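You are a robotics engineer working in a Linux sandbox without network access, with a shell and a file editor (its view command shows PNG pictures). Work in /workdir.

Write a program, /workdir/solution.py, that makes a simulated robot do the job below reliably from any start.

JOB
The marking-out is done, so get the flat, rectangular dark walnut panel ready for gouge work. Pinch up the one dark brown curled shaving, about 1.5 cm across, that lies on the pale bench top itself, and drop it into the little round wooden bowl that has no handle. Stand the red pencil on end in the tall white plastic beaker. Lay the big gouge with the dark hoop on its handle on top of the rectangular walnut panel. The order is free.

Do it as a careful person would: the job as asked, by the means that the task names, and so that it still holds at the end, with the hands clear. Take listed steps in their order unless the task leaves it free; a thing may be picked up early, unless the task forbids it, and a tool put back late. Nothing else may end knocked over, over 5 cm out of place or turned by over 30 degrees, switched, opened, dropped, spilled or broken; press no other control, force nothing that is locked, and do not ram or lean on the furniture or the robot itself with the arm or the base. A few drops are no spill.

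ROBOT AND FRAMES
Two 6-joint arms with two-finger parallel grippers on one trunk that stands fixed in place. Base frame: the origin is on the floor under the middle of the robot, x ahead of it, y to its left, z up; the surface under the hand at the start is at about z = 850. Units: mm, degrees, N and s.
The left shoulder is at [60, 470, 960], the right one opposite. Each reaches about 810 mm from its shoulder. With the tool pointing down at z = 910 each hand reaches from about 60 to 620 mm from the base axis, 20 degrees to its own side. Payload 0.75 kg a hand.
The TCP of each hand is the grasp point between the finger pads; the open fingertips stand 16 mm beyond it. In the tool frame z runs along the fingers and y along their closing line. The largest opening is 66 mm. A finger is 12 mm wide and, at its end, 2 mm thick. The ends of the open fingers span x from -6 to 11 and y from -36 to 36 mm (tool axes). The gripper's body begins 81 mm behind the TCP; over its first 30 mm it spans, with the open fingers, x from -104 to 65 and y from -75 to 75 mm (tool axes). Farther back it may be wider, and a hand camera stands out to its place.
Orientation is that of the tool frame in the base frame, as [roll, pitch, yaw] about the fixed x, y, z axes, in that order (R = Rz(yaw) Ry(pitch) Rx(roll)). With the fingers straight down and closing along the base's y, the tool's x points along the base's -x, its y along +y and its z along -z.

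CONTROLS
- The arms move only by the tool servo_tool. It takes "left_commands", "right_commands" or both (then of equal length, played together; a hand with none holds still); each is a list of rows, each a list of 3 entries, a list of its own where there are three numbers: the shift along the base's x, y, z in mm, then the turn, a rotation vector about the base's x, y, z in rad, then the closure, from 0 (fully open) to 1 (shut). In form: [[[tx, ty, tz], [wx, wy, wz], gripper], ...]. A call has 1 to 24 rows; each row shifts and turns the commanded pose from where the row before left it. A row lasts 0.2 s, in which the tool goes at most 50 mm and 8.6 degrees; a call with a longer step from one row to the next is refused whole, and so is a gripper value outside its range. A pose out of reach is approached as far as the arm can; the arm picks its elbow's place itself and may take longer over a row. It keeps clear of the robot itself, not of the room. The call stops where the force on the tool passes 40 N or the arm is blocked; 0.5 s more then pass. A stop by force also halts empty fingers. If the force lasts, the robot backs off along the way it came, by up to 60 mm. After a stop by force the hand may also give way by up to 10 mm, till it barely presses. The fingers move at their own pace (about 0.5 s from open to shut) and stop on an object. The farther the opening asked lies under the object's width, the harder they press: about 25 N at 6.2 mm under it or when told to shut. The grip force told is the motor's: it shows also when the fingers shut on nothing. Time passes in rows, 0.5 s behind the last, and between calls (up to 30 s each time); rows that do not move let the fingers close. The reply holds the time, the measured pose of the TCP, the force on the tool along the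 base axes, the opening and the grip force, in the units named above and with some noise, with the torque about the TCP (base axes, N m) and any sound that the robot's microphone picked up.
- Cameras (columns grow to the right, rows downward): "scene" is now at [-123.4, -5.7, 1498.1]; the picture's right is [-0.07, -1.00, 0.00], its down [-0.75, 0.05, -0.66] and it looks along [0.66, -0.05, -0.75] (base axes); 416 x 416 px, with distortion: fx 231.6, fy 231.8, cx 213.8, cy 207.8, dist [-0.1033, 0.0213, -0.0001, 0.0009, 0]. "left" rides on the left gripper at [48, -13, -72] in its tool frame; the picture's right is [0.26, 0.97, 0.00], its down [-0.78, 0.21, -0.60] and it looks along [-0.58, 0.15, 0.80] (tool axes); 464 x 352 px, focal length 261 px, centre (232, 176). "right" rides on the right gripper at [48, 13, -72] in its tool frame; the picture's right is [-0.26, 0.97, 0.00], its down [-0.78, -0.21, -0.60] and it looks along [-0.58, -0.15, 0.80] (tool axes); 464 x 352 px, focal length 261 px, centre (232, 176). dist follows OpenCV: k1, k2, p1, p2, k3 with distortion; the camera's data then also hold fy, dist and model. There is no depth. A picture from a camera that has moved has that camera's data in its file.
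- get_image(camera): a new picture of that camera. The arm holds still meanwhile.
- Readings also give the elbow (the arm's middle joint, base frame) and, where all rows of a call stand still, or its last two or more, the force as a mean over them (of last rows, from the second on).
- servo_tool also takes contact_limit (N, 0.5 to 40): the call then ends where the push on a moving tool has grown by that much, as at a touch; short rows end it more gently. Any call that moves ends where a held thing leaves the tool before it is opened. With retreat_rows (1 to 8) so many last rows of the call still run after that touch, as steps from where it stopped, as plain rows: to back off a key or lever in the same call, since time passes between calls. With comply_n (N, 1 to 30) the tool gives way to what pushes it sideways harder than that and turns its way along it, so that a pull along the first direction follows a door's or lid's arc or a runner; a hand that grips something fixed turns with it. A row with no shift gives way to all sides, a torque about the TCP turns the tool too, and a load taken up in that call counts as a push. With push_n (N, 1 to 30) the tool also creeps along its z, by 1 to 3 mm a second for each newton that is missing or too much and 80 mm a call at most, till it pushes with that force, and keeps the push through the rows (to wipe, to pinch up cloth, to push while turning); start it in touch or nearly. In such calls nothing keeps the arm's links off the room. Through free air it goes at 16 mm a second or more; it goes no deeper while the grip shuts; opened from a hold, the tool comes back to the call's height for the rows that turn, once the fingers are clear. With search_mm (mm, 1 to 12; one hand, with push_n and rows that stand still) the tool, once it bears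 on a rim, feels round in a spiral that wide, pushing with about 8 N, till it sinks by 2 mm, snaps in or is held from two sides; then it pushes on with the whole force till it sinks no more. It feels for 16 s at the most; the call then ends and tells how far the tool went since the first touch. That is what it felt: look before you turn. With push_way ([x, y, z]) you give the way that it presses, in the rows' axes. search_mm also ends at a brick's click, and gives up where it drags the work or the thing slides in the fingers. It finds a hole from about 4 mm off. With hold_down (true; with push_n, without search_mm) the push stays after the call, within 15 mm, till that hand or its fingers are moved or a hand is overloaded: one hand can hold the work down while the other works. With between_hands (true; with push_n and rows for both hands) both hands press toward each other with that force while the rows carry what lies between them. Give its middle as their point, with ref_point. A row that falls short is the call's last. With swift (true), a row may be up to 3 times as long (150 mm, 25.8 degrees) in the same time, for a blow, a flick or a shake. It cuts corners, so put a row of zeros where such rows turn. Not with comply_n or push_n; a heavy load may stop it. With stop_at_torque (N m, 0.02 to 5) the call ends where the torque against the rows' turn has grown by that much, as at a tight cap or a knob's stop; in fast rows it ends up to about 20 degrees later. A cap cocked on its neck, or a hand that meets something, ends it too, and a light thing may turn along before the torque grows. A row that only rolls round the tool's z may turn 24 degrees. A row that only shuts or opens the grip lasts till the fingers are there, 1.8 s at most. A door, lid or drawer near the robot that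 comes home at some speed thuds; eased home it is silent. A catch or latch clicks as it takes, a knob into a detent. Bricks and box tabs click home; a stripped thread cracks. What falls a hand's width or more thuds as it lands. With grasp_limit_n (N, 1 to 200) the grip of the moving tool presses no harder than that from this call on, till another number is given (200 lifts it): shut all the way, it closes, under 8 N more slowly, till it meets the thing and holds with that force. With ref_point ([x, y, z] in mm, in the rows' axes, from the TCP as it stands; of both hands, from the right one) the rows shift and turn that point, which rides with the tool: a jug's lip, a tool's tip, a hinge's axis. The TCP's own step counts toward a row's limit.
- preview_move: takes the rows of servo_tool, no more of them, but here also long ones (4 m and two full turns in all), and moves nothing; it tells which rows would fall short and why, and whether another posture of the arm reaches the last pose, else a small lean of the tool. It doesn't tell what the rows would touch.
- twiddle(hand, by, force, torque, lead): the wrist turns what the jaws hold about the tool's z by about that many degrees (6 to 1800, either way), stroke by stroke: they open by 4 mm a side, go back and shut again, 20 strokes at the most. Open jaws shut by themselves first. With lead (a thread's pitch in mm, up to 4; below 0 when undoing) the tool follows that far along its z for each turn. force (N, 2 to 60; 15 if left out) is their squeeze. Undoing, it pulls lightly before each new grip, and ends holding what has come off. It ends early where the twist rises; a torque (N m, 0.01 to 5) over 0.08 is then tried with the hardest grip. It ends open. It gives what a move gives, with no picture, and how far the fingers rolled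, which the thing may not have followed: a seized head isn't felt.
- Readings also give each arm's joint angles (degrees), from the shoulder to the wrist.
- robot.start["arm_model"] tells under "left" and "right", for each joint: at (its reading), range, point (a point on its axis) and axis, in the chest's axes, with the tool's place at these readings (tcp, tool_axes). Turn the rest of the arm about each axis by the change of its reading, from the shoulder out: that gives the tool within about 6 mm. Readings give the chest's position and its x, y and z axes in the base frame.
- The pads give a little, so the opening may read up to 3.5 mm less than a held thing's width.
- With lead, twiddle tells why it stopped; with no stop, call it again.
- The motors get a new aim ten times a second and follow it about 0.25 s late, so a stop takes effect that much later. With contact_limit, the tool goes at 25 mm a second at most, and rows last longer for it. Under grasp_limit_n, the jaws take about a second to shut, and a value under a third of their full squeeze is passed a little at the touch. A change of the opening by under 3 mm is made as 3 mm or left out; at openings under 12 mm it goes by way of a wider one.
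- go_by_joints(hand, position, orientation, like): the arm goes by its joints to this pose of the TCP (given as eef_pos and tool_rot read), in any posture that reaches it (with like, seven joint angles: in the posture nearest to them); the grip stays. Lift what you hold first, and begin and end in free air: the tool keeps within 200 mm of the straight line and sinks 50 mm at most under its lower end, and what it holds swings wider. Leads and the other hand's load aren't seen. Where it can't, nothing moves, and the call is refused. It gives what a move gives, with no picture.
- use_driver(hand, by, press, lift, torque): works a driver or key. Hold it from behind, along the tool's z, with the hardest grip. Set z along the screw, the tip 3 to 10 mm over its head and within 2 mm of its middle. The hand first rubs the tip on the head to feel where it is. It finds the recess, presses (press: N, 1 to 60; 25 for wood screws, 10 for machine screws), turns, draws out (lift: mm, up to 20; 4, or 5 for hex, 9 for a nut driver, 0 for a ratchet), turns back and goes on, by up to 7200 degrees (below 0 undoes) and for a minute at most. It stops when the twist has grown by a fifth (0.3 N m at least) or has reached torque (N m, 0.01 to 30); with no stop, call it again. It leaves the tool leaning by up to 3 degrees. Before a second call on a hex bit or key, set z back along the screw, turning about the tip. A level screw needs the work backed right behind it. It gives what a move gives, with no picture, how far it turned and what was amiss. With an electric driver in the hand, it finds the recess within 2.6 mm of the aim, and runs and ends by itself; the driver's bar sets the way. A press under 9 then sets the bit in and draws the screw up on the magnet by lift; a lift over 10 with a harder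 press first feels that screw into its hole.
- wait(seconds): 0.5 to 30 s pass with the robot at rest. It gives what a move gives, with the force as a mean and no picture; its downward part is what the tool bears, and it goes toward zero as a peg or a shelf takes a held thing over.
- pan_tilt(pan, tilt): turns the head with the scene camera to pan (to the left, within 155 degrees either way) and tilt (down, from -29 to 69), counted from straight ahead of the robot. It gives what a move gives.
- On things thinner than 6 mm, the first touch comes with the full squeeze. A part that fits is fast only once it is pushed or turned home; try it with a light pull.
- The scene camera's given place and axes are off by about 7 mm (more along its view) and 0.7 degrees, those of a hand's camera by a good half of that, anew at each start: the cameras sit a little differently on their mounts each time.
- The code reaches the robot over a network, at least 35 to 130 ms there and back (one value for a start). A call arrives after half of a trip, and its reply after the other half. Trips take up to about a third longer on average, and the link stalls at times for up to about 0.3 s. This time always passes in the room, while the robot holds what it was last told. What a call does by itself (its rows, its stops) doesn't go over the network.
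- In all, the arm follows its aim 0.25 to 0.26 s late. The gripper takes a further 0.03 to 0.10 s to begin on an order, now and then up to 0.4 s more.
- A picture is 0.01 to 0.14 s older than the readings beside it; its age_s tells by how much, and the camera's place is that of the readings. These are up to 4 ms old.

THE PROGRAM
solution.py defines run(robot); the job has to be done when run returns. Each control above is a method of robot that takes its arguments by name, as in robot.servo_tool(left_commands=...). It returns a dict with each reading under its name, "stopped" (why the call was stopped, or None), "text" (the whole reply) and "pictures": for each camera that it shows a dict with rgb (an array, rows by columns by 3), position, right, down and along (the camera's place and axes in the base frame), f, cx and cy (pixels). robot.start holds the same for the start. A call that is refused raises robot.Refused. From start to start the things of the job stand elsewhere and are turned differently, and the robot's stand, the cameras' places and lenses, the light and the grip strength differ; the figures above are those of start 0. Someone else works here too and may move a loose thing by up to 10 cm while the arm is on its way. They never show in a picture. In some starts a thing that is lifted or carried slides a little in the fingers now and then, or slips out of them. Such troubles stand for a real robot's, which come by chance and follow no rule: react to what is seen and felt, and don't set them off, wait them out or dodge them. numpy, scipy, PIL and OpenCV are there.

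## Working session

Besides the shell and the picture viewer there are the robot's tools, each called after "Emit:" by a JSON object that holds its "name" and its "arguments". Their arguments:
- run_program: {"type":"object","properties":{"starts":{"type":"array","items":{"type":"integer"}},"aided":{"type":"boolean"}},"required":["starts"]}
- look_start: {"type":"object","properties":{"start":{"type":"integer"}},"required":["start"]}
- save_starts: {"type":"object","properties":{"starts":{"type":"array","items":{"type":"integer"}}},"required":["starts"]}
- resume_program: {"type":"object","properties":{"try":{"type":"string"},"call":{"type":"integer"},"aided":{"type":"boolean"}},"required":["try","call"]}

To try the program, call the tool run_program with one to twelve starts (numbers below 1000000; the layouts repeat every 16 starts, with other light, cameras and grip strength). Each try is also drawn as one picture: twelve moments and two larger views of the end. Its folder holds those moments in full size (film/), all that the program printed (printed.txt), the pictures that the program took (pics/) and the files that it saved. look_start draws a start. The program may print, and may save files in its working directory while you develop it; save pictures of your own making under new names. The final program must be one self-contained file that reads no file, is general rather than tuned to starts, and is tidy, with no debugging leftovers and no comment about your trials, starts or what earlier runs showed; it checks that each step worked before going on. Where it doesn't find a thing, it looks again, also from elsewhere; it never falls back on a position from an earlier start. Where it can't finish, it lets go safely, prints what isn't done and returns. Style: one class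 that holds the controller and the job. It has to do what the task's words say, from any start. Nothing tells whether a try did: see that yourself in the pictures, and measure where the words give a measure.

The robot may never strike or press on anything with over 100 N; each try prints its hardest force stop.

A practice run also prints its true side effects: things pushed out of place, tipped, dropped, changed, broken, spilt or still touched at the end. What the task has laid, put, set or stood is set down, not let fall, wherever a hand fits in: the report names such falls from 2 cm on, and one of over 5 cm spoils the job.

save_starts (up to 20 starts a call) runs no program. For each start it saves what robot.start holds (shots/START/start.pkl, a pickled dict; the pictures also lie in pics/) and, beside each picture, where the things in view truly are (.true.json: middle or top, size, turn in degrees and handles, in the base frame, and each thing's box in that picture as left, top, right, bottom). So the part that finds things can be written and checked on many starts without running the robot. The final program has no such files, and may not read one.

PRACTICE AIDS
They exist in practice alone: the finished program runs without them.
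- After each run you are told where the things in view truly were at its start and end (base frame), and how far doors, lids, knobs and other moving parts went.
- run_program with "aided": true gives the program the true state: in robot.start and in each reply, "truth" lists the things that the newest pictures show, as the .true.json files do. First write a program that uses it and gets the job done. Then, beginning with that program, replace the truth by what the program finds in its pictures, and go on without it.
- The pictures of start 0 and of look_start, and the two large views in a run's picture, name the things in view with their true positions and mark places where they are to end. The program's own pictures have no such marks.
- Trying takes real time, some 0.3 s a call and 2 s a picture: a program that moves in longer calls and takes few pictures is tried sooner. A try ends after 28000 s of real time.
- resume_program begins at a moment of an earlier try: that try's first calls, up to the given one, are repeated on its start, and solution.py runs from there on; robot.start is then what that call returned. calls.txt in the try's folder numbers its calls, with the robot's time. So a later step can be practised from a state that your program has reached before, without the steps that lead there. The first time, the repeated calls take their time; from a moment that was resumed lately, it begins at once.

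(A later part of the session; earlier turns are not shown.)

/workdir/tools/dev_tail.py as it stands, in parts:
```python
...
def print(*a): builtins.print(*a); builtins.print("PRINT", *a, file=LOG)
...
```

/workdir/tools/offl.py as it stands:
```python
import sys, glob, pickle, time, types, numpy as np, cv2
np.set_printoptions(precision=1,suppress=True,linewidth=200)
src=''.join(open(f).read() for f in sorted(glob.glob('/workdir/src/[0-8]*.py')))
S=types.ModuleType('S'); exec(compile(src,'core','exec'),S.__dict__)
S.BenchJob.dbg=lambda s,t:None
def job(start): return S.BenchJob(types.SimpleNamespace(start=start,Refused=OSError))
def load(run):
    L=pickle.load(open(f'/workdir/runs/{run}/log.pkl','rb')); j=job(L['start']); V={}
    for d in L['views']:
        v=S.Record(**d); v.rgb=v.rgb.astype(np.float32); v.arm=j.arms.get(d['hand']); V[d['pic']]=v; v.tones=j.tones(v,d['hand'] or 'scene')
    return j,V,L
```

```bash
cd /workdir; grep -v 'shift miss\|  step \|  head\|hand shaving False' runs/037_start214/log.txt | sed 's/the commanded pose is now the measured one//; s/(the readings are from after the stop)//' | cut -c1-170 | head -120
```

```text
[4 p1 t267]   NEW PLACE panel
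[4 p1 t267]   NEW PLACE bowl
[4 p1 t267]   NEW PLACE beaker
[4 p1 t267] == put_shaving_in_bowl 0
[12 p5 t286]   cal left target [400. 376. 850.] ties 6 errors [-0.  -0.3  0.3 -1.9  0.5  0.4  9.4 -5.1 -3.7]
[14 p6 t290]   hand bowl (fit=(0.90), place=([548., 308., 850.]), yaw=(0.0), seen=(1.0))
[41 p18 t346]   cal right target [ 400. -376.  850.] ties 6 errors [-0.   0.4 -0.5 -4.8 -0.7 -3.1  8.9  1.4  2.1]
PRINT A step failed: the shaving is not to be found
[136 p53 t526] == stand_pencil_in_beaker 0
[139 p54 t536]   hand beaker (fit=(0.59), place=([ 451., -160.,  850.]), yaw=(0.0), seen=(1.0))
[139 p54 t536]   beaker red [272, 222, 182, 132, 92]
[139 p54 t536] == lay_gouge_on_panel 0
[144 p56 t552]   hand gouge ('NOT', (fit=(2.90e-16), place=([376.9, 359.8, 850. ]), yaw=(1.22), seen=(0.0)))
[146 p57 t555]   hand gouge ('NOT', (fit=(2.63e-16), place=([376.4, 398.4, 850. ]), yaw=(1.59), seen=(0.0)))
[148 p58 t560]   hand gouge ('NOT', (fit=(0.27), place=([504.7,  88.8, 850. ]), yaw=(1.20), seen=(0.49)))
[150 p59 t564]   hand gouge ('NOT', (fit=(0.18), place=([225.6, 262.7, 850. ]), yaw=(4.68), seen=(0.23)))
[152 p60 t567]   hand gouge ('NOT', (fit=(0.00), place=([220. , 504.1, 850. ]), yaw=(1.53), seen=(0.01)))
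[154 p61 t572]   hand gouge ('NOT', (fit=(0.11), place=([233.5, 192.9, 850. ]), yaw=(4.57), seen=(0.15)))
[156 p62 t575]   hand gouge (fit=(0.66), place=([508.2,  90.7, 850. ]), yaw=(1.19), seen=(0.91))
[159 p63 t583]   hand panel (fit=(0.88), place=([421.,  99., 850.]), yaw=(1.16), seen=(0.95))
[161 p64 t586]   hand gouge (fit=(0.81), place=([504.2,  89.7, 850. ]), yaw=(1.17), seen=(1.0))
[169 p66 t611]   hand panel (fit=(0.76), place=([438.,  84., 850.]), yaw=(1.12), seen=(0.85))
[169 p66 t611]   grasp cost 18.8 near ['panel']
[173 p68 t621]   hand gouge (fit=(0.69), place=([528.2,  86.7, 850. ]), yaw=(1.13), seen=(0.87))
[175 p69 t625]   hand gouge (fit=(0.68), place=([527.2,  79.7, 850. ]), yaw=(1.16), seen=(0.99))
[175 p69 t625]   grasp cost inf near ['panel']
PRINT A step failed: the right hand cannot take the gouge
[182 p70 t639] == lay_gouge_on_panel 1
[185 p71 t649]   hand panel (fit=(0.82), place=([422., 100., 850.]), yaw=(1.15), seen=(0.92))
[187 p72 t652]   hand gouge (fit=(0.82), place=([504.2,  89.7, 850. ]), yaw=(1.17), seen=(1.0))
[194 p74 t677]   hand panel (fit=(0.76), place=([437.,  83., 850.]), yaw=(1.12), seen=(0.85))
[194 p74 t677]   grasp cost 18.8 near ['panel']
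[198 p76 t687]   hand gouge (fit=(0.64), place=([528.2,  87.7, 850. ]), yaw=(1.15), seen=(0.84))
[200 p77 t691]   hand gouge (fit=(0.69), place=([527.2,  79.7, 850. ]), yaw=(1.16), seen=(0.99))
[200 p77 t691]   grasp cost inf near ['panel']
PRINT A step failed: the right hand cannot take the gouge
[208 p78 t705] == lay_gouge_on_panel 2
[211 p79 t716]   hand panel (fit=(0.82), place=([422., 100., 850.]), yaw=(1.15), seen=(0.92))
[213 p80 t718]   hand gouge (fit=(0.81), place=([504.2,  89.7, 850. ]), yaw=(1.17), seen=(1.0))
[221 p82 t744]   hand panel (fit=(0.77), place=([439.,  87., 850.]), yaw=(1.12), seen=(0.86))
[221 p82 t744]   grasp cost 18.7 near ['panel']
[225 p84 t755]   hand gouge (fit=(0.61), place=([529.2,  88.7, 850. ]), yaw=(1.13), seen=(0.82))
[227 p85 t759]   hand gouge (fit=(0.69), place=([527.2,  79.7, 850. ]), yaw=(1.16), seen=(0.98))
[227 p85 t759]   grasp cost inf near ['panel']
PRINT A step failed: the right hand cannot take the gouge
[235 p86 t774] == lay_gouge_on_panel 3
[238 p87 t784]   hand panel (fit=(0.82), place=([422., 100., 850.]), yaw=(1.13), seen=(0.92))
[240 p88 t787]   hand gouge (fit=(0.81), place=([505.2,  90.7, 850. ]), yaw=(1.17), seen=(1.0))
[248 p90 t813]   hand panel (fit=(0.77), place=([438.,  86., 850.]), yaw=(1.12), seen=(0.87))
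[248 p90 t813]   grasp cost 18.9 near ['panel']
[252 p92 t823]   hand gouge (fit=(0.67), place=([528.2,  87.7, 850. ]), yaw=(1.15), seen=(0.86))
[254 p93 t827]   hand gouge (fit=(0.68), place=([527.2,  79.7, 850. ]), yaw=(1.16), seen=(1.0))
[254 p93 t827]   grasp cost 20.3 near ['panel']
[257 p95 t831]   hand gouge (fit=(0.68), place=([527.2,  87.7, 850. ]), yaw=(1.15), seen=(0.87))
[267 p95 t844]   eased 0.1 F [-11.7, -11.5, 2.2] xy [-1.1  2. ]
[268 p95 t845]   gripped gouge width 25.7 force 21.1 off [-1.2  1.8  0.5] F [-5.2, -4.7, 2.2]
   STOP {'left_eef_pos': [275.6, 493.1, 1165.3], 'left_wrist_force': [0.5, 1.0, 0.7], 'left_width': 65.9, 'left_finger_force': 0.0, 'right_eef_pos': [491.0, 28.6, 929.6],
PRINT A step failed: stopped in row 7 (right hand): the held thing left the tool; 
[279 p96 t864] == lay_gouge_on_panel 4
[282 p97 t874]   hand panel (fit=(0.81), place=([420., 102., 850.]), yaw=(1.12), seen=(0.92))
[284 p98 t877]   hand gouge (fit=(0.78), place=([501.9,  88.8, 850. ]), yaw=(1.19), seen=(0.99))
[285 p99 t877]   NEW PLACE gouge
[292 p100 t905]   hand panel (fit=(0.76), place=([435.,  88., 850.]), yaw=(1.11), seen=(0.86))
[292 p100 t905]   grasp cost 19.2 near ['panel']
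[296 p102 t915]   hand gouge (fit=(0.66), place=([524.9,  85.8, 850. ]), yaw=(1.15), seen=(0.86))
[298 p103 t919]   hand gouge (fit=(0.65), place=([523.9,  78.8, 850. ]), yaw=(1.16), seen=(1.0))
[298 p103 t919]   grasp cost 13.1 near ['panel']
[301 p105 t922]   hand gouge (fit=(0.61), place=([525.9,  86.8, 850. ]), yaw=(1.15), seen=(0.81))
[310 p105 t935]   eased 0.2 F [-18.4, -19.1, 4.9] xy [-0.9 -2.3]
[311 p105 t936]   gripped gouge width 25.4 force 21.2 off [-4.4  0.1  8. ] F [-20.4, -20.2, 6.3]
   STOP {'left_eef_pos': [277.2, 493.7, 1165.2], 'left_wrist_force': [-2.9, -0.8, -5.4], 'left_width': 65.9, 'left_finger_force': 0.0, 'right_eef_pos': [486.5, 34.2, 906.
PRINT A step failed: stopped in row 6 (right hand): the held thing left the tool; 
[322 p106 t955] == lay_gouge_on_panel 5
[325 p107 t965]   hand panel (fit=(0.82), place=([415., 105., 850.]), yaw=(1.11), seen=(0.91))
[327 p108 t969]   hand gouge (fit=(0.80), place=([496.4,  93. , 850. ]), yaw=(1.13), seen=(0.99))
[335 p110 t996]   hand panel (fit=(0.78), place=([430.,  91., 850.]), yaw=(1.07), seen=(0.87))
[335 p110 t996]   grasp cost 16.8 near ['panel']
[339 p112 t1007]   hand gouge (fit=(0.38), place=([523.4,  92. , 850. ]), yaw=(1.08), seen=(0.71))
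[342 p113 t1015]   hand gouge (fit=(0.71), place=([518.4,  81. , 850. ]), yaw=(1.11), seen=(0.98))
[342 p113 t1015]   grasp cost 18.4 near ['panel']
[345 p115 t1019]   hand gouge (fit=(0.58), place=([521.4,  89. , 850. ]), yaw=(1.07), seen=(0.79))
[358 p115 t1037]   eased -0.1 F [-19.4, -17.1, -0.4] xy [ 1.  -0.9]
[359 p115 t1039]   gripped gouge width 27.3 force 21.0 off [ 0.1 -0.7 -0.9] F [6.3, 4.4, 6.6]
   STOP {'left_eef_pos': [275.7, 494.5, 1164.9], 'left_wrist_force': [0.8, -0.2, 0.5], 'left_width': 65.9, 'left_finger_force': 0.0, 'right_eef_pos': [481.2, 32.2, 941.2]
PRINT A step failed: stopped in row 4 (right hand): the force on the tool passed its limit at 40 N ; 
   STOP {'left_eef_pos': [275.8, 494.6, 1164.9], 'left_wrist_force': [-2.8, -1.1, -4.5], 'left_mean force': [-1.48, -0.37, -1.47], 'left_width': 65.9, 'left_finger_force'
PRINT Backing off failed: stopped in row 2 (right hand): the force on the tool passed its limit at 40 N ; 
[375 p115 t1057]   eased -0.1 F [-14.0, -11.7, -0.2] xy [-0.1  0.6]
[385 p116 t1075] == lay_gouge_on_panel 6
[390 p117 t1091]   hand panel (fit=(0.84), place=([426.,  92., 850.]), yaw=(1.06), seen=(0.94))
[392 p118 t1094]   hand gouge (fit=(0.70), place=([512.4,  74. , 850. ]), yaw=(1.07), seen=(0.85))
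[392 p118 t1094] == put_shaving_in_bowl 0
   STOP {'left_eef_pos': [280.1, 499.6, 1158.3], 'left_wrist_force': [-2.4, -0.8, -4.4], 'left_width': 65.9, 'left_finger_force': 0.0, 'right_eef_pos': [485.9, 26.4, 1007
PRINT A step failed: stopped in row 4 (right hand): the force on the tool passed its limit at 40 N ; 
   STOP {'left_eef_pos': [280.1, 499.6, 1158.6], 'left_wrist_force': [-2.9, -2.3, -2.9], 'left_width': 65.9, 'left_finger_force': 0.0, 'right_eef_pos': [486.6, 20.8, 1012
PRINT Backing off failed: stopped in row 4 (right hand): the force on the tool passed its limit at 40 N ; 
   STOP {'left_eef_pos': [280.2, 499.7, 1158.7], 'left_wrist_force': [-2.5, 0.4, -2.9], 'left_width': 65.9, 'left_finger_force': 0.1, 'right_eef_pos': [485.4, 16.8, 1011.
PRINT Backing off failed: stopped in row 3 (right hand): the force on the tool passed its limit at 40 N ; 
   STOP {'left_eef_pos': [280.2, 499.7, 1158.8], 'left_wrist_force': [-1.4, 0.8, -1.8], 'left_width': 65.9, 'left_finger_force': 0.1, 'right_eef_pos': [484.5, 11.5, 1014.
PRINT Backing off failed: stopped in row 3 (right hand): the force on the tool passed its limit at 40 N ; 
[404 p118 t1110] == put_shaving_in_bowl 1
   STOP {'left_eef_pos': [280.2, 499.7, 1158.9], 'left_wrist_force': [-1.0, -1.1, -1.0], 'left_width': 65.9, 'left_finger_force': 0.0, 'right_eef_pos': [482.8, 7.7, 1018.
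PRINT A step failed: stopped in row 3 (right hand): the force on the tool passed its limit at 40 N ; 
[413 p119 t1126] == put_shaving_in_bowl 2
[416 p120 t1136]   hand bowl (fit=(0.90), place=([548., 308., 850.]), yaw=(0.0), seen=(1.0))
PRINT A step failed: the shaving is not to be found
[530 p163 t1369] == stand_pencil_in_beaker 0
[533 p164 t1379]   hand beaker (fit=(0.59), place=([ 451., -160.,  850.]), yaw=(0.0), seen=(1.0))
[533 p164 t1379]   beaker red [295, 241, 201, 146, 108]
[533 p164 t1379] == lay_gouge_on_panel 0
[535 p165 t1383]   hand panel (fit=(0.83), place=([426.,  93., 850.]), yaw=(1.06), seen=(0.93))
[537 p166 t1386]   hand gouge (fit=(0.79), place=([513.4,  76. , 850. ]), yaw=(1.08), seen=(0.97))
[538 p167 t1386]   grasp cost 16.3 near ['panel']
[542 p169 t1397]   hand gouge (fit=(0.69), place=([520.4,  89. , 850. ]), yaw=(1.08), seen=(0.87))
[544 p170 t1401]   hand gouge (fit=(0.68), place=([517.4,  83. , 850. ]), yaw=(1.11), seen=(0.98))
[544 p170 t1401]   grasp cost 12.2 near ['panel']
[547 p172 t1404]   hand gouge (fit=(0.71), place=([520.4,  89. , 850. ]), yaw=(1.08), seen=(0.89))
   STOP {'left_eef_pos': [280.4, 499.9, 1158.3], 'left_wrist_force': [-4.5, -0.5, -6.4], 'left_width': 65.9, 'left_finger_force': 0.2, 'right_eef_pos': [475.0, 29.5, 893.
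PRINT A step failed: stopped in row 4 (right hand): the force on the tool passed its limit at 40 N ; 
[561 p173 t1428] == lay_gouge_on_panel 1
```

View /workdir/runs/037_start214/film.png

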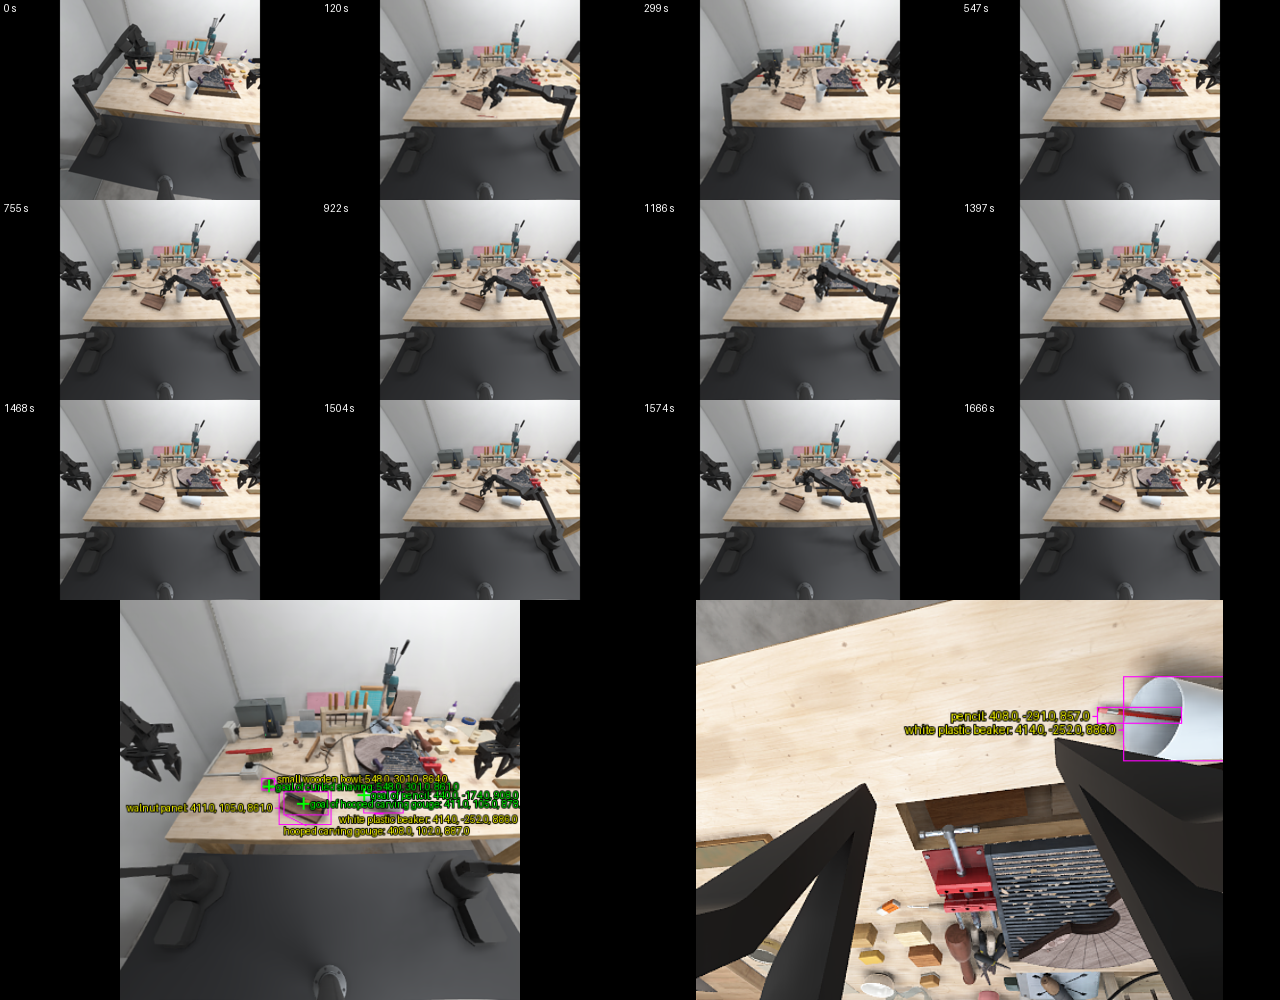

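```bash
cd /workdir; grep  'cal \|hand panel\|hand gouge\|hand beaker\|hand pencil\|hand bowl' runs/024_start214/log.txt | cut -c1-150 | head -24; echo;  grep -v 'shift miss\|  step \|  head\|hand shaving False' runs/037_start214/log.txt | sed 's/the commanded pose is now the measured one//; s/(the readings are from after the stop)//' | cut -c1-170 | sed -n '121,150p'; python - <<'E'
import sys; sys.path.insert(0,'tools')
from offl import *
for r in ('024_start214','037_start214'):
    L=pickle.load(open(f'runs/{r}/log.pkl','rb'))
    for d in L['views'][::max(1,len(L['views'])//12)]:
        e=d['arms']['right']['errors']; print(r,d['pic'],d['hand'],e[:6]/S.DEG,e[6:9],e[9:]/S.DEG)
E
```

```text
[12 p5 t22]   cal left target [400. 376. 850.] ties 6 errors [-0.  -0.1  0.1 -1.9  0.6  0.2  9.5 -5.2 -3.6]
[14 p6 t27]   hand bowl (fit=(0.90), place=([549., 307., 850.]), yaw=(0.0), seen=(1.0))
[39 p11 t79]   hand bowl (fit=(0.78), place=([547., 307., 850.]), yaw=(0.0), seen=(1.0))
[46 p12 t92]   hand bowl (fit=(0.79), place=([547., 307., 850.]), yaw=(0.0), seen=(1.0))
[55 p16 t113]   cal right target [ 400. -376.  850.] ties 6 errors [-0.   0.4 -0.4 -4.9 -0.8 -3.1  8.9  1.4  2. ]
[57 p17 t117]   hand beaker (fit=(0.71), place=([ 452., -160.,  850.]), yaw=(0.0), seen=(1.0))
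[59 p18 t120]   hand pencil (fit=(0.91), place=([280., -29., 850.]), yaw=(1.43), seen=(1.0))
[62 p20 t125]   hand pencil (fit=(0.38), place=([280., -29., 850.]), yaw=(1.45), seen=(0.42))
[101 p23 t190]   hand beaker (fit=(0.55), place=([ 452., -160.,  850.]), yaw=(0.0), seen=(1.0))
[106 p24 t209]   hand panel (fit=(0.84), place=([421.5,  99. , 850. ]), yaw=(1.16), seen=(0.91))
[108 p25 t213]   hand gouge (fit=(0.67), place=([571.5,  66. , 850. ]), yaw=(1.71), seen=(0.86))
[115 p27 t234]   hand gouge (fit=(0.70), place=([571.5,  68. , 850. ]), yaw=(1.71), seen=(0.87))
[138 p29 t274]   hand panel (fit=(0.82), place=([420.5,  99. , 850. ]), yaw=(1.16), seen=(0.91))
[140 p30 t276]   hand gouge (fit=(0.62), place=([505.5,  90. , 850. ]), yaw=(1.17), seen=(0.77))
[142 p31 t279]   hand gouge (fit=(0.81), place=([505.5,  90. , 850. ]), yaw=(1.17), seen=(0.99))
[153 p34 t303]   hand panel (fit=(0.83), place=([421.5,  99. , 850. ]), yaw=(1.16), seen=(0.91))
[155 p35 t306]   hand gouge (fit=(0.77), place=([505.5,  91. , 850. ]), yaw=(1.17), seen=(0.95))
[166 p38 t332]   hand panel (fit=(0.83), place=([420.5,  99. , 850. ]), yaw=(1.16), seen=(0.92))
[168 p39 t335]   hand gouge (fit=(0.81), place=([505.5,  90. , 850. ]), yaw=(1.17), seen=(0.99))
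[179 p42 t359]   hand panel (fit=(0.83), place=([421.5,  99. , 850. ]), yaw=(1.15), seen=(0.92))
[181 p43 t363]   hand gouge (fit=(0.74), place=([504.5,  90. , 850. ]), yaw=(1.17), seen=(0.91))
[192 p46 t388]   hand panel (fit=(0.83), place=([421.5,  99. , 850. ]), yaw=(1.16), seen=(0.92))
[194 p47 t391]   hand gouge (fit=(0.74), place=([504.5,  90. , 850. ]), yaw=(1.17), seen=(0.90))
[205 p50 t417]   hand panel (fit=(0.83), place=([420.5,  99. , 850. ]), yaw=(1.15), seen=(0.92))

[565 p174 t1442]   hand panel (fit=(0.81), place=([426.,  93., 850.]), yaw=(1.06), seen=(0.91))
[567 p175 t1445]   hand gouge (fit=(0.80), place=([512.4,  75. , 850. ]), yaw=(1.08), seen=(0.99))
[568 p176 t1445]   grasp cost 16.3 near ['panel']
   STOP {'left_eef_pos': [280.8, 499.9, 1157.3], 'left_wrist_force': [-0.8, 0.0, 0.6], 'left_width': 65.9, 'left_finger_force': 0.1, 'right_eef_pos': [487.1, 14.7, 973.3]
PRINT A step failed: stopped in row 6 (right hand): the force on the tool passed its limit at 40 N ; 
[578 p177 t1468] == lay_gouge_on_panel 2
[583 p178 t1483]   hand panel (fit=(0.83), place=([426.,  93., 850.]), yaw=(1.06), seen=(0.93))
[585 p179 t1486]   hand gouge (fit=(0.80), place=([513.4,  76. , 850. ]), yaw=(1.08), seen=(1.0))
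[586 p180 t1486]   grasp cost 16.3 near ['panel']
[590 p182 t1497]   hand gouge (fit=(0.63), place=([520.4,  90. , 850. ]), yaw=(1.08), seen=(0.83))
[592 p183 t1501]   hand gouge (fit=(0.66), place=([517.4,  82. , 850. ]), yaw=(1.12), seen=(0.93))
[592 p183 t1501]   grasp cost 12.4 near ['panel']
[594 p184 t1504]   NEW PLACE beaker
[595 p185 t1504]   hand gouge (fit=(0.68), place=([519.4,  89. , 850. ]), yaw=(1.08), seen=(0.87))
[595 p185 t1504]   grasp cost 12.8 near ['panel']
   STOP {'left_eef_pos': [280.6, 499.9, 1157.3], 'left_wrist_force': [-0.2, -0.1, -0.5], 'left_width': 65.9, 'left_finger_force': 0.0, 'right_eef_pos': [477.5, -0.2, 950.
PRINT A step failed: stopped in row 7 (right hand): the force on the tool passed its limit at 40 N ; 
[604 p186 t1520] == lay_gouge_on_panel 3
[608 p187 t1534]   hand panel (fit=(0.84), place=([425.,  92., 850.]), yaw=(1.06), seen=(0.94))
[610 p188 t1537]   hand gouge (fit=(0.77), place=([512.4,  75. , 850. ]), yaw=(1.07), seen=(0.93))
[611 p189 t1537]   grasp cost 10.3 near ['panel']
   STOP {'left_eef_pos': [280.5, 499.9, 1157.4], 'left_wrist_force': [0.3, 0.3, 0.1], 'left_width': 65.9, 'left_finger_force': 0.0, 'right_eef_pos': [477.3, 34.8, 990.5],
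PRINT A step failed: stopped in row 5 (right hand): the force on the tool passed its limit at 40 N ; 
[619 p190 t1556] == lay_gouge_on_panel 4
[623 p191 t1570]   hand panel (fit=(0.83), place=([425.,  92., 850.]), yaw=(1.06), seen=(0.94))
[625 p192 t1573]   hand gouge (fit=(0.80), place=([512.4,  75. , 850. ]), yaw=(1.08), seen=(0.99))
[626 p193 t1573]   grasp cost 11.0 near ['panel']
[633 p195 t1595]   hand gouge (fit=(0.42), place=([512.4,  78. , 850. ]), yaw=(1.11), seen=(0.75))
[642 p195 t1609]   eased -0.0 F [-8.7, -6.4, 3.6] xy [-1.4  0.8]
[643 p195 t1610]   gripped gouge width 27.7 force 20.6 off [-0.6  0.5  2.4] F [-11.3, -7.4, 4.6]
024_start214 1 None [0. 0. 0. 0. 0. 0.] [0. 0. 0.] [0. 0. 0.]
024_start214 7 left [0. 0. 0. 0. 0. 0.] [0. 0. 0.] [0. 0. 0.]
024_start214 13 right [0. 0. 0. 0. 0. 0.] [0. 0. 0.] [0. 0. 0.]
024_start214 19 None [-0.   0.3 -0.2 -4.8 -1.1 -3. ] [8.5 1.4 2.1] [-0.1 -0.2 -0. ]
024_start214 25 left [-0.   0.3 -0.3 -4.9 -1.  -3.5] [7.5 1.5 1.8] [-0.2  0.   0.5]
024_start214 31 left [-0.   0.3 -0.3 -4.9 -1.  -3.5] [7.5 1.5 1.8] [-0.2  0.   0.5]
024_start214 37 None [-0.   0.3 -0.3 -4.9 -1.  -3.5] [7.5 1.5 1.8] [-0.2  0.   0.5]
024_start214 43 left [-0.   0.3 -0.3 -4.9 -1.  -3.5] [7.5 1.5 1.8] [-0.2  0.   0.5]
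024_start214 49 None [-0.   0.3 -0.3 -4.9 -1.  -3.5] [7.5 1.5 1.8] [-0.2  0.   0.5]
024_start214 55 left [ 0.   0.3 -0.3 -4.8 -1.  -3.4] [7.5 1.4 1.6] [-0.2  0.   0.5]
024_start214 61 None [ 0.   0.3 -0.3 -4.8 -1.  -3.4] [7.5 1.4 1.6] [-0.2  0.   0.5]
024_start214 67 left [ 0.   0.3 -0.3 -4.8 -1.  -3.4] [7.5 1.4 1.6] [-0.2  0.   0.5]
024_start214 73 None [ 0.   0.3 -0.3 -4.8 -1.  -3.4] [7.5 1.4 1.6] [-0.2  0.   0.5]
024_start214 79 left [ 0.   0.3 -0.3 -4.8 -1.  -3.4] [7.5 1.4 1.6] [-0.2  0.   0.5]
037_start214 1 None [0. 0. 0. 0. 0. 0.] [0. 0. 0.] [0. 0. 0.]
037_start214 17 right [0. 0. 0. 0. 0. 0.] [0. 0. 0.] [0. 0. 0.]
037_start214 33 right [-0.   0.5 -0.5 -4.8 -0.7 -3.6] [7.5 1.7 2. ] [-0.2 -0.1  0.6]
037_start214 49 right [-0.   0.5 -0.4 -4.8 -0.8 -3.7] [7.  1.8 1.8] [-0.2  0.1  0.7]
037_start214 65 None [-0.   0.4 -0.3 -4.8 -0.9 -3.5] [7.  1.6 1.5] [-0.2  0.1  0.6]
037_start214 81 None [-0.   0.3 -0.3 -4.8 -0.9 -3.5] [6.9 1.5 1.4] [-0.2  0.1  0.5]
037_start214 97 left [ 0.   0.4 -0.4 -4.7 -0.8 -3.2] [7.7 1.3 1.5] [-0.2 -0.   0.3]
037_start214 113 right [ 0.   0.4 -0.4 -4.8 -0.7 -3.1] [9.  1.3 1.9] [-0.1 -0.3 -0.1]
037_start214 129 right [-0.   0.7 -0.7 -4.9 -0.5 -3.2] [8.5 1.5 1.8] [-0.  -0.2 -0. ]
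037_start214 145 right [ 0.   0.6 -0.5 -4.8 -0.7 -3.7] [7.1 1.8 1.8] [-0.2  0.   0.7]
037_start214 161 right [ 0.   0.5 -0.5 -4.8 -0.8 -3.5] [7.1 1.5 1.5] [-0.2  0.1  0.5]
037_start214 177 None [ 0.   0.5 -0.5 -4.8 -0.8 -3. ] [7.4 1.  0.7] [-0.2  0.1 -0. ]
037_start214 193 None [-0.   0.6 -0.6 -4.8 -0.6 -3. ] [7.7 1.  0.8] [-0.2  0.  -0.1]
```

```bash
cd /workdir; ls; wc -l src/*; cat tools/build.sh; cat src/00_head.py src/05_init.py src/10_kin.py
```

```text
__pycache__
pics
runs
shots
solution.py
src
src_v24
src_v30
start0
tools
viz
  134 src/00_head.py
   15 src/05_init.py
   65 src/10_kin.py
  128 src/20_cam.py
  111 src/30_cal.py
  136 src/40_see.py
  298 src/50_plan.py
  111 src/60_move.py
  147 src/70_world.py
  307 src/80_job.py
    4 src/90_tail.py
 1456 total
#!/bin/bash
cd /workdir
if [ "$1" = final ]; then cat src/*.py | grep -v 'self\.dbg' > solution.py; else cat src/[0-8]*.py tools/dev_tail.py > solution.py; fi
python -m py_compile solution.py && wc -l solution.py
"""Gets the walnut panel ready for gouge work.

The shaving goes into the bowl, the pencil into the beaker and the gouge onto the panel.
Lengths are in mm, angles in radians, and places in the base frame unless a name says otherwise.
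"""
from itertools import product
from types import SimpleNamespace as Record

import cv2
import numpy as np
from scipy.ndimage import map_coordinates
from scipy.optimize import least_squares, minimize
from scipy.sparse.csgraph import dijkstra
from scipy.spatial.transform import Rotation

DEG = np.pi / 180
UP = np.array([0.0, 0.0, 1.0])
FINGERS_DOWN = np.diag([-1.0, 1.0, -1.0])
BENCH = 850.0
BENCH_HUE = (0.065, 0.09)                        # logs of red over green and of green over blue

# The arm and its hand (tool axes).
JOINTS = [0, 1, 3, 4, 5, 6]                      # the readings that belong to real joints
JOINT_PLAY = np.array([0.15, 0.7, 0.48, 0.2, 0.25, 0.15]) * DEG    # lag from friction, each way
WIDEST = 66.0
TIP = np.array([5.5, 0.0, 16.0])                 # middle of the shut fingertips
TIP_HALF_WIDTH = 5.0
FINGER_BACK = np.array([0.2, 0.42, -1.0])        # a finger's outline, from its tip's +x corner
FINGER_FRONT = np.array([-0.35, 0.09, -1.0])     # and from its -x corner
HAND_BALLS = np.array([                          # x, y, z and radius of the gripper's body and cameras
    [0, -50, -96, 26], [0, 0, -96, 26], [0, 50, -96, 26], [48, 0, -85, 22],
    [-80, 0, -118, 30], [0, 0, -135, 36], [0, 0, -200, 45]], float)
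FINGER_BALLS = 24                                # so many of an arm's balls trace its fingers
FAST, CAREFUL, SLOW, CREEP = 34.0, 20.0, 8.0, 2.5    # paces, in mm a row
PARK = np.array([280.0, 500.0, 1160.0])          # the left hand's; the right one's lies opposite

# The things: half length, half width, rounding and height of the room that each takes up.
SOLIDS = {"panel": (100, 65, 0, 22), "gouge": (100, 0, 15, 30), "pencil": (83, 0, 4, 8),
          "shaving": (7, 0, 2.5, 5), "bowl": (0, 0, 31, 29), "beaker": (0, 0, 46, 165)}
CLUTTER_FRONT, CLUTTER_HEIGHT = 590, 105         # allowed for whatever stands beyond the things
PENCIL_FOOT = 11.0                               # over the bench, when it stands in the beaker
PENCIL_GRIP = 62.0                               # from the middle of its red paint
GOUGE_GRIP, GOUGE_BALANCE = -28.0, -15.0         # from its middle toward its edge
HANDLE_AXIS = 14.0
HOVER, LIFT = 42.0, 55.0                         # back along the fingers before a grasp, and up after it
OVER_RIM = 183.0                                 # the pencil's lift over its place in the beaker
DROP_HEIGHT = 20.0                               # of the fingertips in the bowl, over the bench
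OPENINGS = {"shaving": 24.0, "pencil": 26.0, "gouge": 40.0}
FULL_FORCE = 200
PINCHES = {"shaving": (2.6, 7.5),                # opening and force: quick or hard jaws would flick it away
           "pencil": (0, FULL_FORCE), "gouge": (0, FULL_FORCE)}
WIDTHS = {"shaving": (1.5, 21), "pencil": (3, 11), "gouge": (17, 34)}      # as read when held
STEP, TOUCH_LAG, EASE = 1.5, 2.0, 2.5            # a touch-down's step, the lag that ends it, and its easing off
CRAMPED, RAKE = 8.3, 30.0                        # from this cost of its grasp, a thing is drawn so far aside
LOOK_DISTANCE, CLOSE_LOOK = 230.0, 150.0
ATTEMPTS = 6
RELEASE = 18.0                                   # the opening inside the bowl and the beaker

# How each thing looks from above: the height of its outline, the angles to try, and its patches.
# A patch is (colour, weight, x, y, half length, half width, rounding) in the thing's own axes.
# A "not" colour only counts against a match; the others count for it where seen and else against.
LOOKS = {
    "panel": (11, range(0, 180, 6), [
        ("walnut", 1, 0, 0, 100, 65, 0),
        ("not walnut", 0.7, 0, 0, 100, 65, 15), ("not walnut", -0.7, 0, 0, 100, 65, 0)]),
    "gouge": (14, range(0, 360, 6), [
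        ("amber", 1, -48, 0, 50, 13, 0), ("steel", 0.4, -105, 0, 6, 13, 0), ("steel", 0.5, 56, 0, 54, 11, 0),
        ("not amber", 0.5, -48, 0, 50, 13, 12), ("not amber", -0.5, -48, 0, 50, 13, 0),
        ("not steel", 0.3, 56, 26, 54, 10, 0), ("not steel", 0.3, 56, -26, 54, 10, 0)]),
    "pencil": (4, range(0, 180, 3), [
        ("red", 1, 0, 0, 67, 3.5, 0), ("not red", 0.1, 0, 0, 67, 3.5, 10), ("not red", -0.1, 0, 0, 67, 3.5, 0),
        ("not walnut", 0.4, 0, 12, 67, 3.5, 0), ("not walnut", 0.4, 0, -12, 67, 3.5, 0)]),
    "bowl": (29, [0], [
        ("hollow", 1, 0, 0, 0, 0, 26), ("not dark", 0.6, 0, 0, 0, 0, 46), ("not dark", -0.6, 0, 0, 0, 0, 29)]),
    "beaker": (165, [0], [
        ("white", 1, 0, 0, 0, 0, 45), ("white", -0.8, 0, 0, 0, 0, 30),
        ("not bluish", 0.7, 0, 0, 0, 0, 56), ("not bluish", -0.7, 0, 0, 0, 0, 45)]),
}
LEAST_FIT = {"panel": 0.22, "gouge": 0.22, "pencil": 0.17, "bowl": 0.3, "beaker": 0.22}
WORK_CENTRE, WORK_HALF = np.array([430.0, 30.0]), np.array([230.0, 530.0])    # where the arms reach


def turn(axis, angle):
    """Rotation matrices about the x (0), y (1) or z (2) axis."""
    angle = np.asarray(angle, float)
    i, j = (axis + 1) % 3, (axis + 2) % 3
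    matrix = np.zeros(angle.shape + (3, 3))
    matrix[..., axis, axis] = 1
    matrix[..., i, i] = matrix[..., j, j] = np.cos(angle)
    matrix[..., j, i] = np.sin(angle)
    matrix[..., i, j] = -np.sin(angle)
    return matrix


def heading(yaw):
    """Level unit vectors."""
    return turn(2, yaw)[..., 0]


def tool_axes(yaw, pitch=0.0, roll=0.0):
    """Fingers down, closing across the heading yaw, pitched back along it and rolled round it."""
    return turn(2, yaw) @ turn(0, roll) @ turn(1, pitch) @ FINGERS_DOWN


def choices(*values):
    """Every combination of the values, as one flat array for each."""
    return [grid.ravel() for grid in np.meshgrid(*values, indexing="ij")]


def wrap(angle, period=2 * np.pi):
    return (angle + period / 2) % period - period / 2


def blur(image, sigma):
    return cv2.GaussianBlur(image.astype(np.float32), (0, 0), sigma)


def disc(size):
    return cv2.getStructuringElement(cv2.MORPH_ELLIPSE, (size, size))


def ramp(value, low, high):
    """0 at low, 1 at high."""
    return np.clip((value - low) / (high - low), 0, 1)


def corner_distance(one, other):
    """Signed distance from a square corner, given those from its two sides."""
    return np.hypot(np.maximum(one, 0), np.maximum(other, 0)) + np.minimum(np.maximum(one, other), 0)


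class BenchJob:
    """The controller and the job."""

    def __init__(self, robot):
        self.robot = robot
        self.failures = (RuntimeError, LookupError, ValueError, robot.Refused)
        self.reading = robot.start
        self.arms = {name: self.make_arm(name) for name in ("left", "right")}
        self.hues = {"scene": [], "left": [], "right": []}    # the bench's, in each picture so far
        self.things = {}                     # where each thing is believed to be
        self.from_head = {}                  # where the head's camera last showed it
        self.offsets = {}                    # from there to where the hands find it
        self.scene_shift = np.zeros(3)       # the usual such offset
        self.handled = set()                 # the things that have been taken up
        self.placed = set()                  # and those that have then been let go where they belong
        self.troubles = 0
        self.random = np.random.default_rng(0)

    # ------------------------------------------------------------------ kinematics

    def make_arm(self, name):
        """An arm's geometry, with the state of its controller and of its calibration."""
        start = self.robot.start
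        model = start["arm_model"][name]
        points = np.array(model["point"])
        sense = np.sign(model["axis"][0][2])
        upper = turn(2, -sense * model["at"][0] * DEG) @ (points[3] - points[1])
        position, axes = self.read_pose(name)
        picture = start["pictures"][name]
        return Record(
            name=name, sense=sense, shoulder=points[1] + start["chest position"],
            upper=np.linalg.norm(upper), fore=np.linalg.norm(points[5] - points[3]),
            hand=np.linalg.norm(model["tcp"] - points[5]),
            kink=np.arctan2(upper[0], upper[2]) - model["at"][1] * DEG,
            limits=np.array(model["range"])[JOINTS].T * DEG,
            lens=axes.T @ (picture["position"] - position),
            lens_axes=axes.T @ np.column_stack([picture[k] for k in ("right", "down", "along")]),
            command=(position, axes), rising=np.ones(6, bool), lags=np.array([-JOINT_PLAY, JOINT_PLAY]),
            closure=0.0, opening=WIDEST, load=None,
            errors=np.zeros(12), tips=None, views=[], ties=[])

    @staticmethod
    def forward(arm, joints):
        """TCP, tool axes, elbow and wrist for joint angles (any leading shape)."""
        q = np.moveaxis(joints, -1, 0)
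        base = turn(2, arm.sense * q[0])
        elbow = arm.shoulder + (base @ turn(1, q[1] + arm.kink))[..., 2] * arm.upper
        fore = base @ turn(1, q[1] + q[2])
        wrist = elbow + fore[..., 2] * arm.fore
        axes = fore @ turn(2, arm.sense * q[3]) @ turn(1, q[4]) @ turn(2, arm.sense * q[5])
        return wrist + axes[..., 2] * arm.hand, axes, elbow, wrist

    @staticmethod
    def inverse(arm, position, axes, reached=False):
        """Joint angles with the elbow up and the wrist bent forward; NaN for a pose out of reach."""
        span = position - axes[..., 2] * arm.hand - arm.shoulder
        length = np.linalg.norm(span, axis=-1)
        yaw = np.arctan2(span[..., 1], span[..., 0])
        slope = np.arccos(span[..., 2] / length)
        if reached:
            length = min(length, arm.upper + arm.fore - 0.01)
        excess = arm.upper ** 2 - arm.fore ** 2
        with np.errstate(invalid="ignore"):
            upper = slope - np.arccos((length ** 2 + excess) / (2 * arm.upper * length))
            fore = slope + np.arccos((length ** 2 - excess) / (2 * arm.fore * length))
        wrist = np.swapaxes(turn(2, yaw) @ turn(1, fore), -1, -2) @ axes
        return np.stack([arm.sense * yaw, upper - arm.kink, fore - upper + arm.kink,
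                         arm.sense * np.arctan2(wrist[..., 1, 2], wrist[..., 0, 2]),
                         np.arccos(np.clip(wrist[..., 2, 2], -1, 1)),
                         arm.sense * np.arctan2(wrist[..., 2, 1], -wrist[..., 2, 0])], axis=-1)

    def read_pose(self, name):
        angles = self.reading[name + "_tool_rot"]
        return (np.array(self.reading[name + "_eef_pos"], float),
                Rotation.from_euler("xyz", angles, degrees=True).as_matrix())

    def joints(self, arm):
        """The true joint angles: the readings, corrected by the calibration."""
        return self.inverse(arm, *self.read_pose(arm.name), reached=True) + arm.errors[:6]

    def pose(self, arm):
        return self.forward(arm, self.joints(arm))[:2]
```

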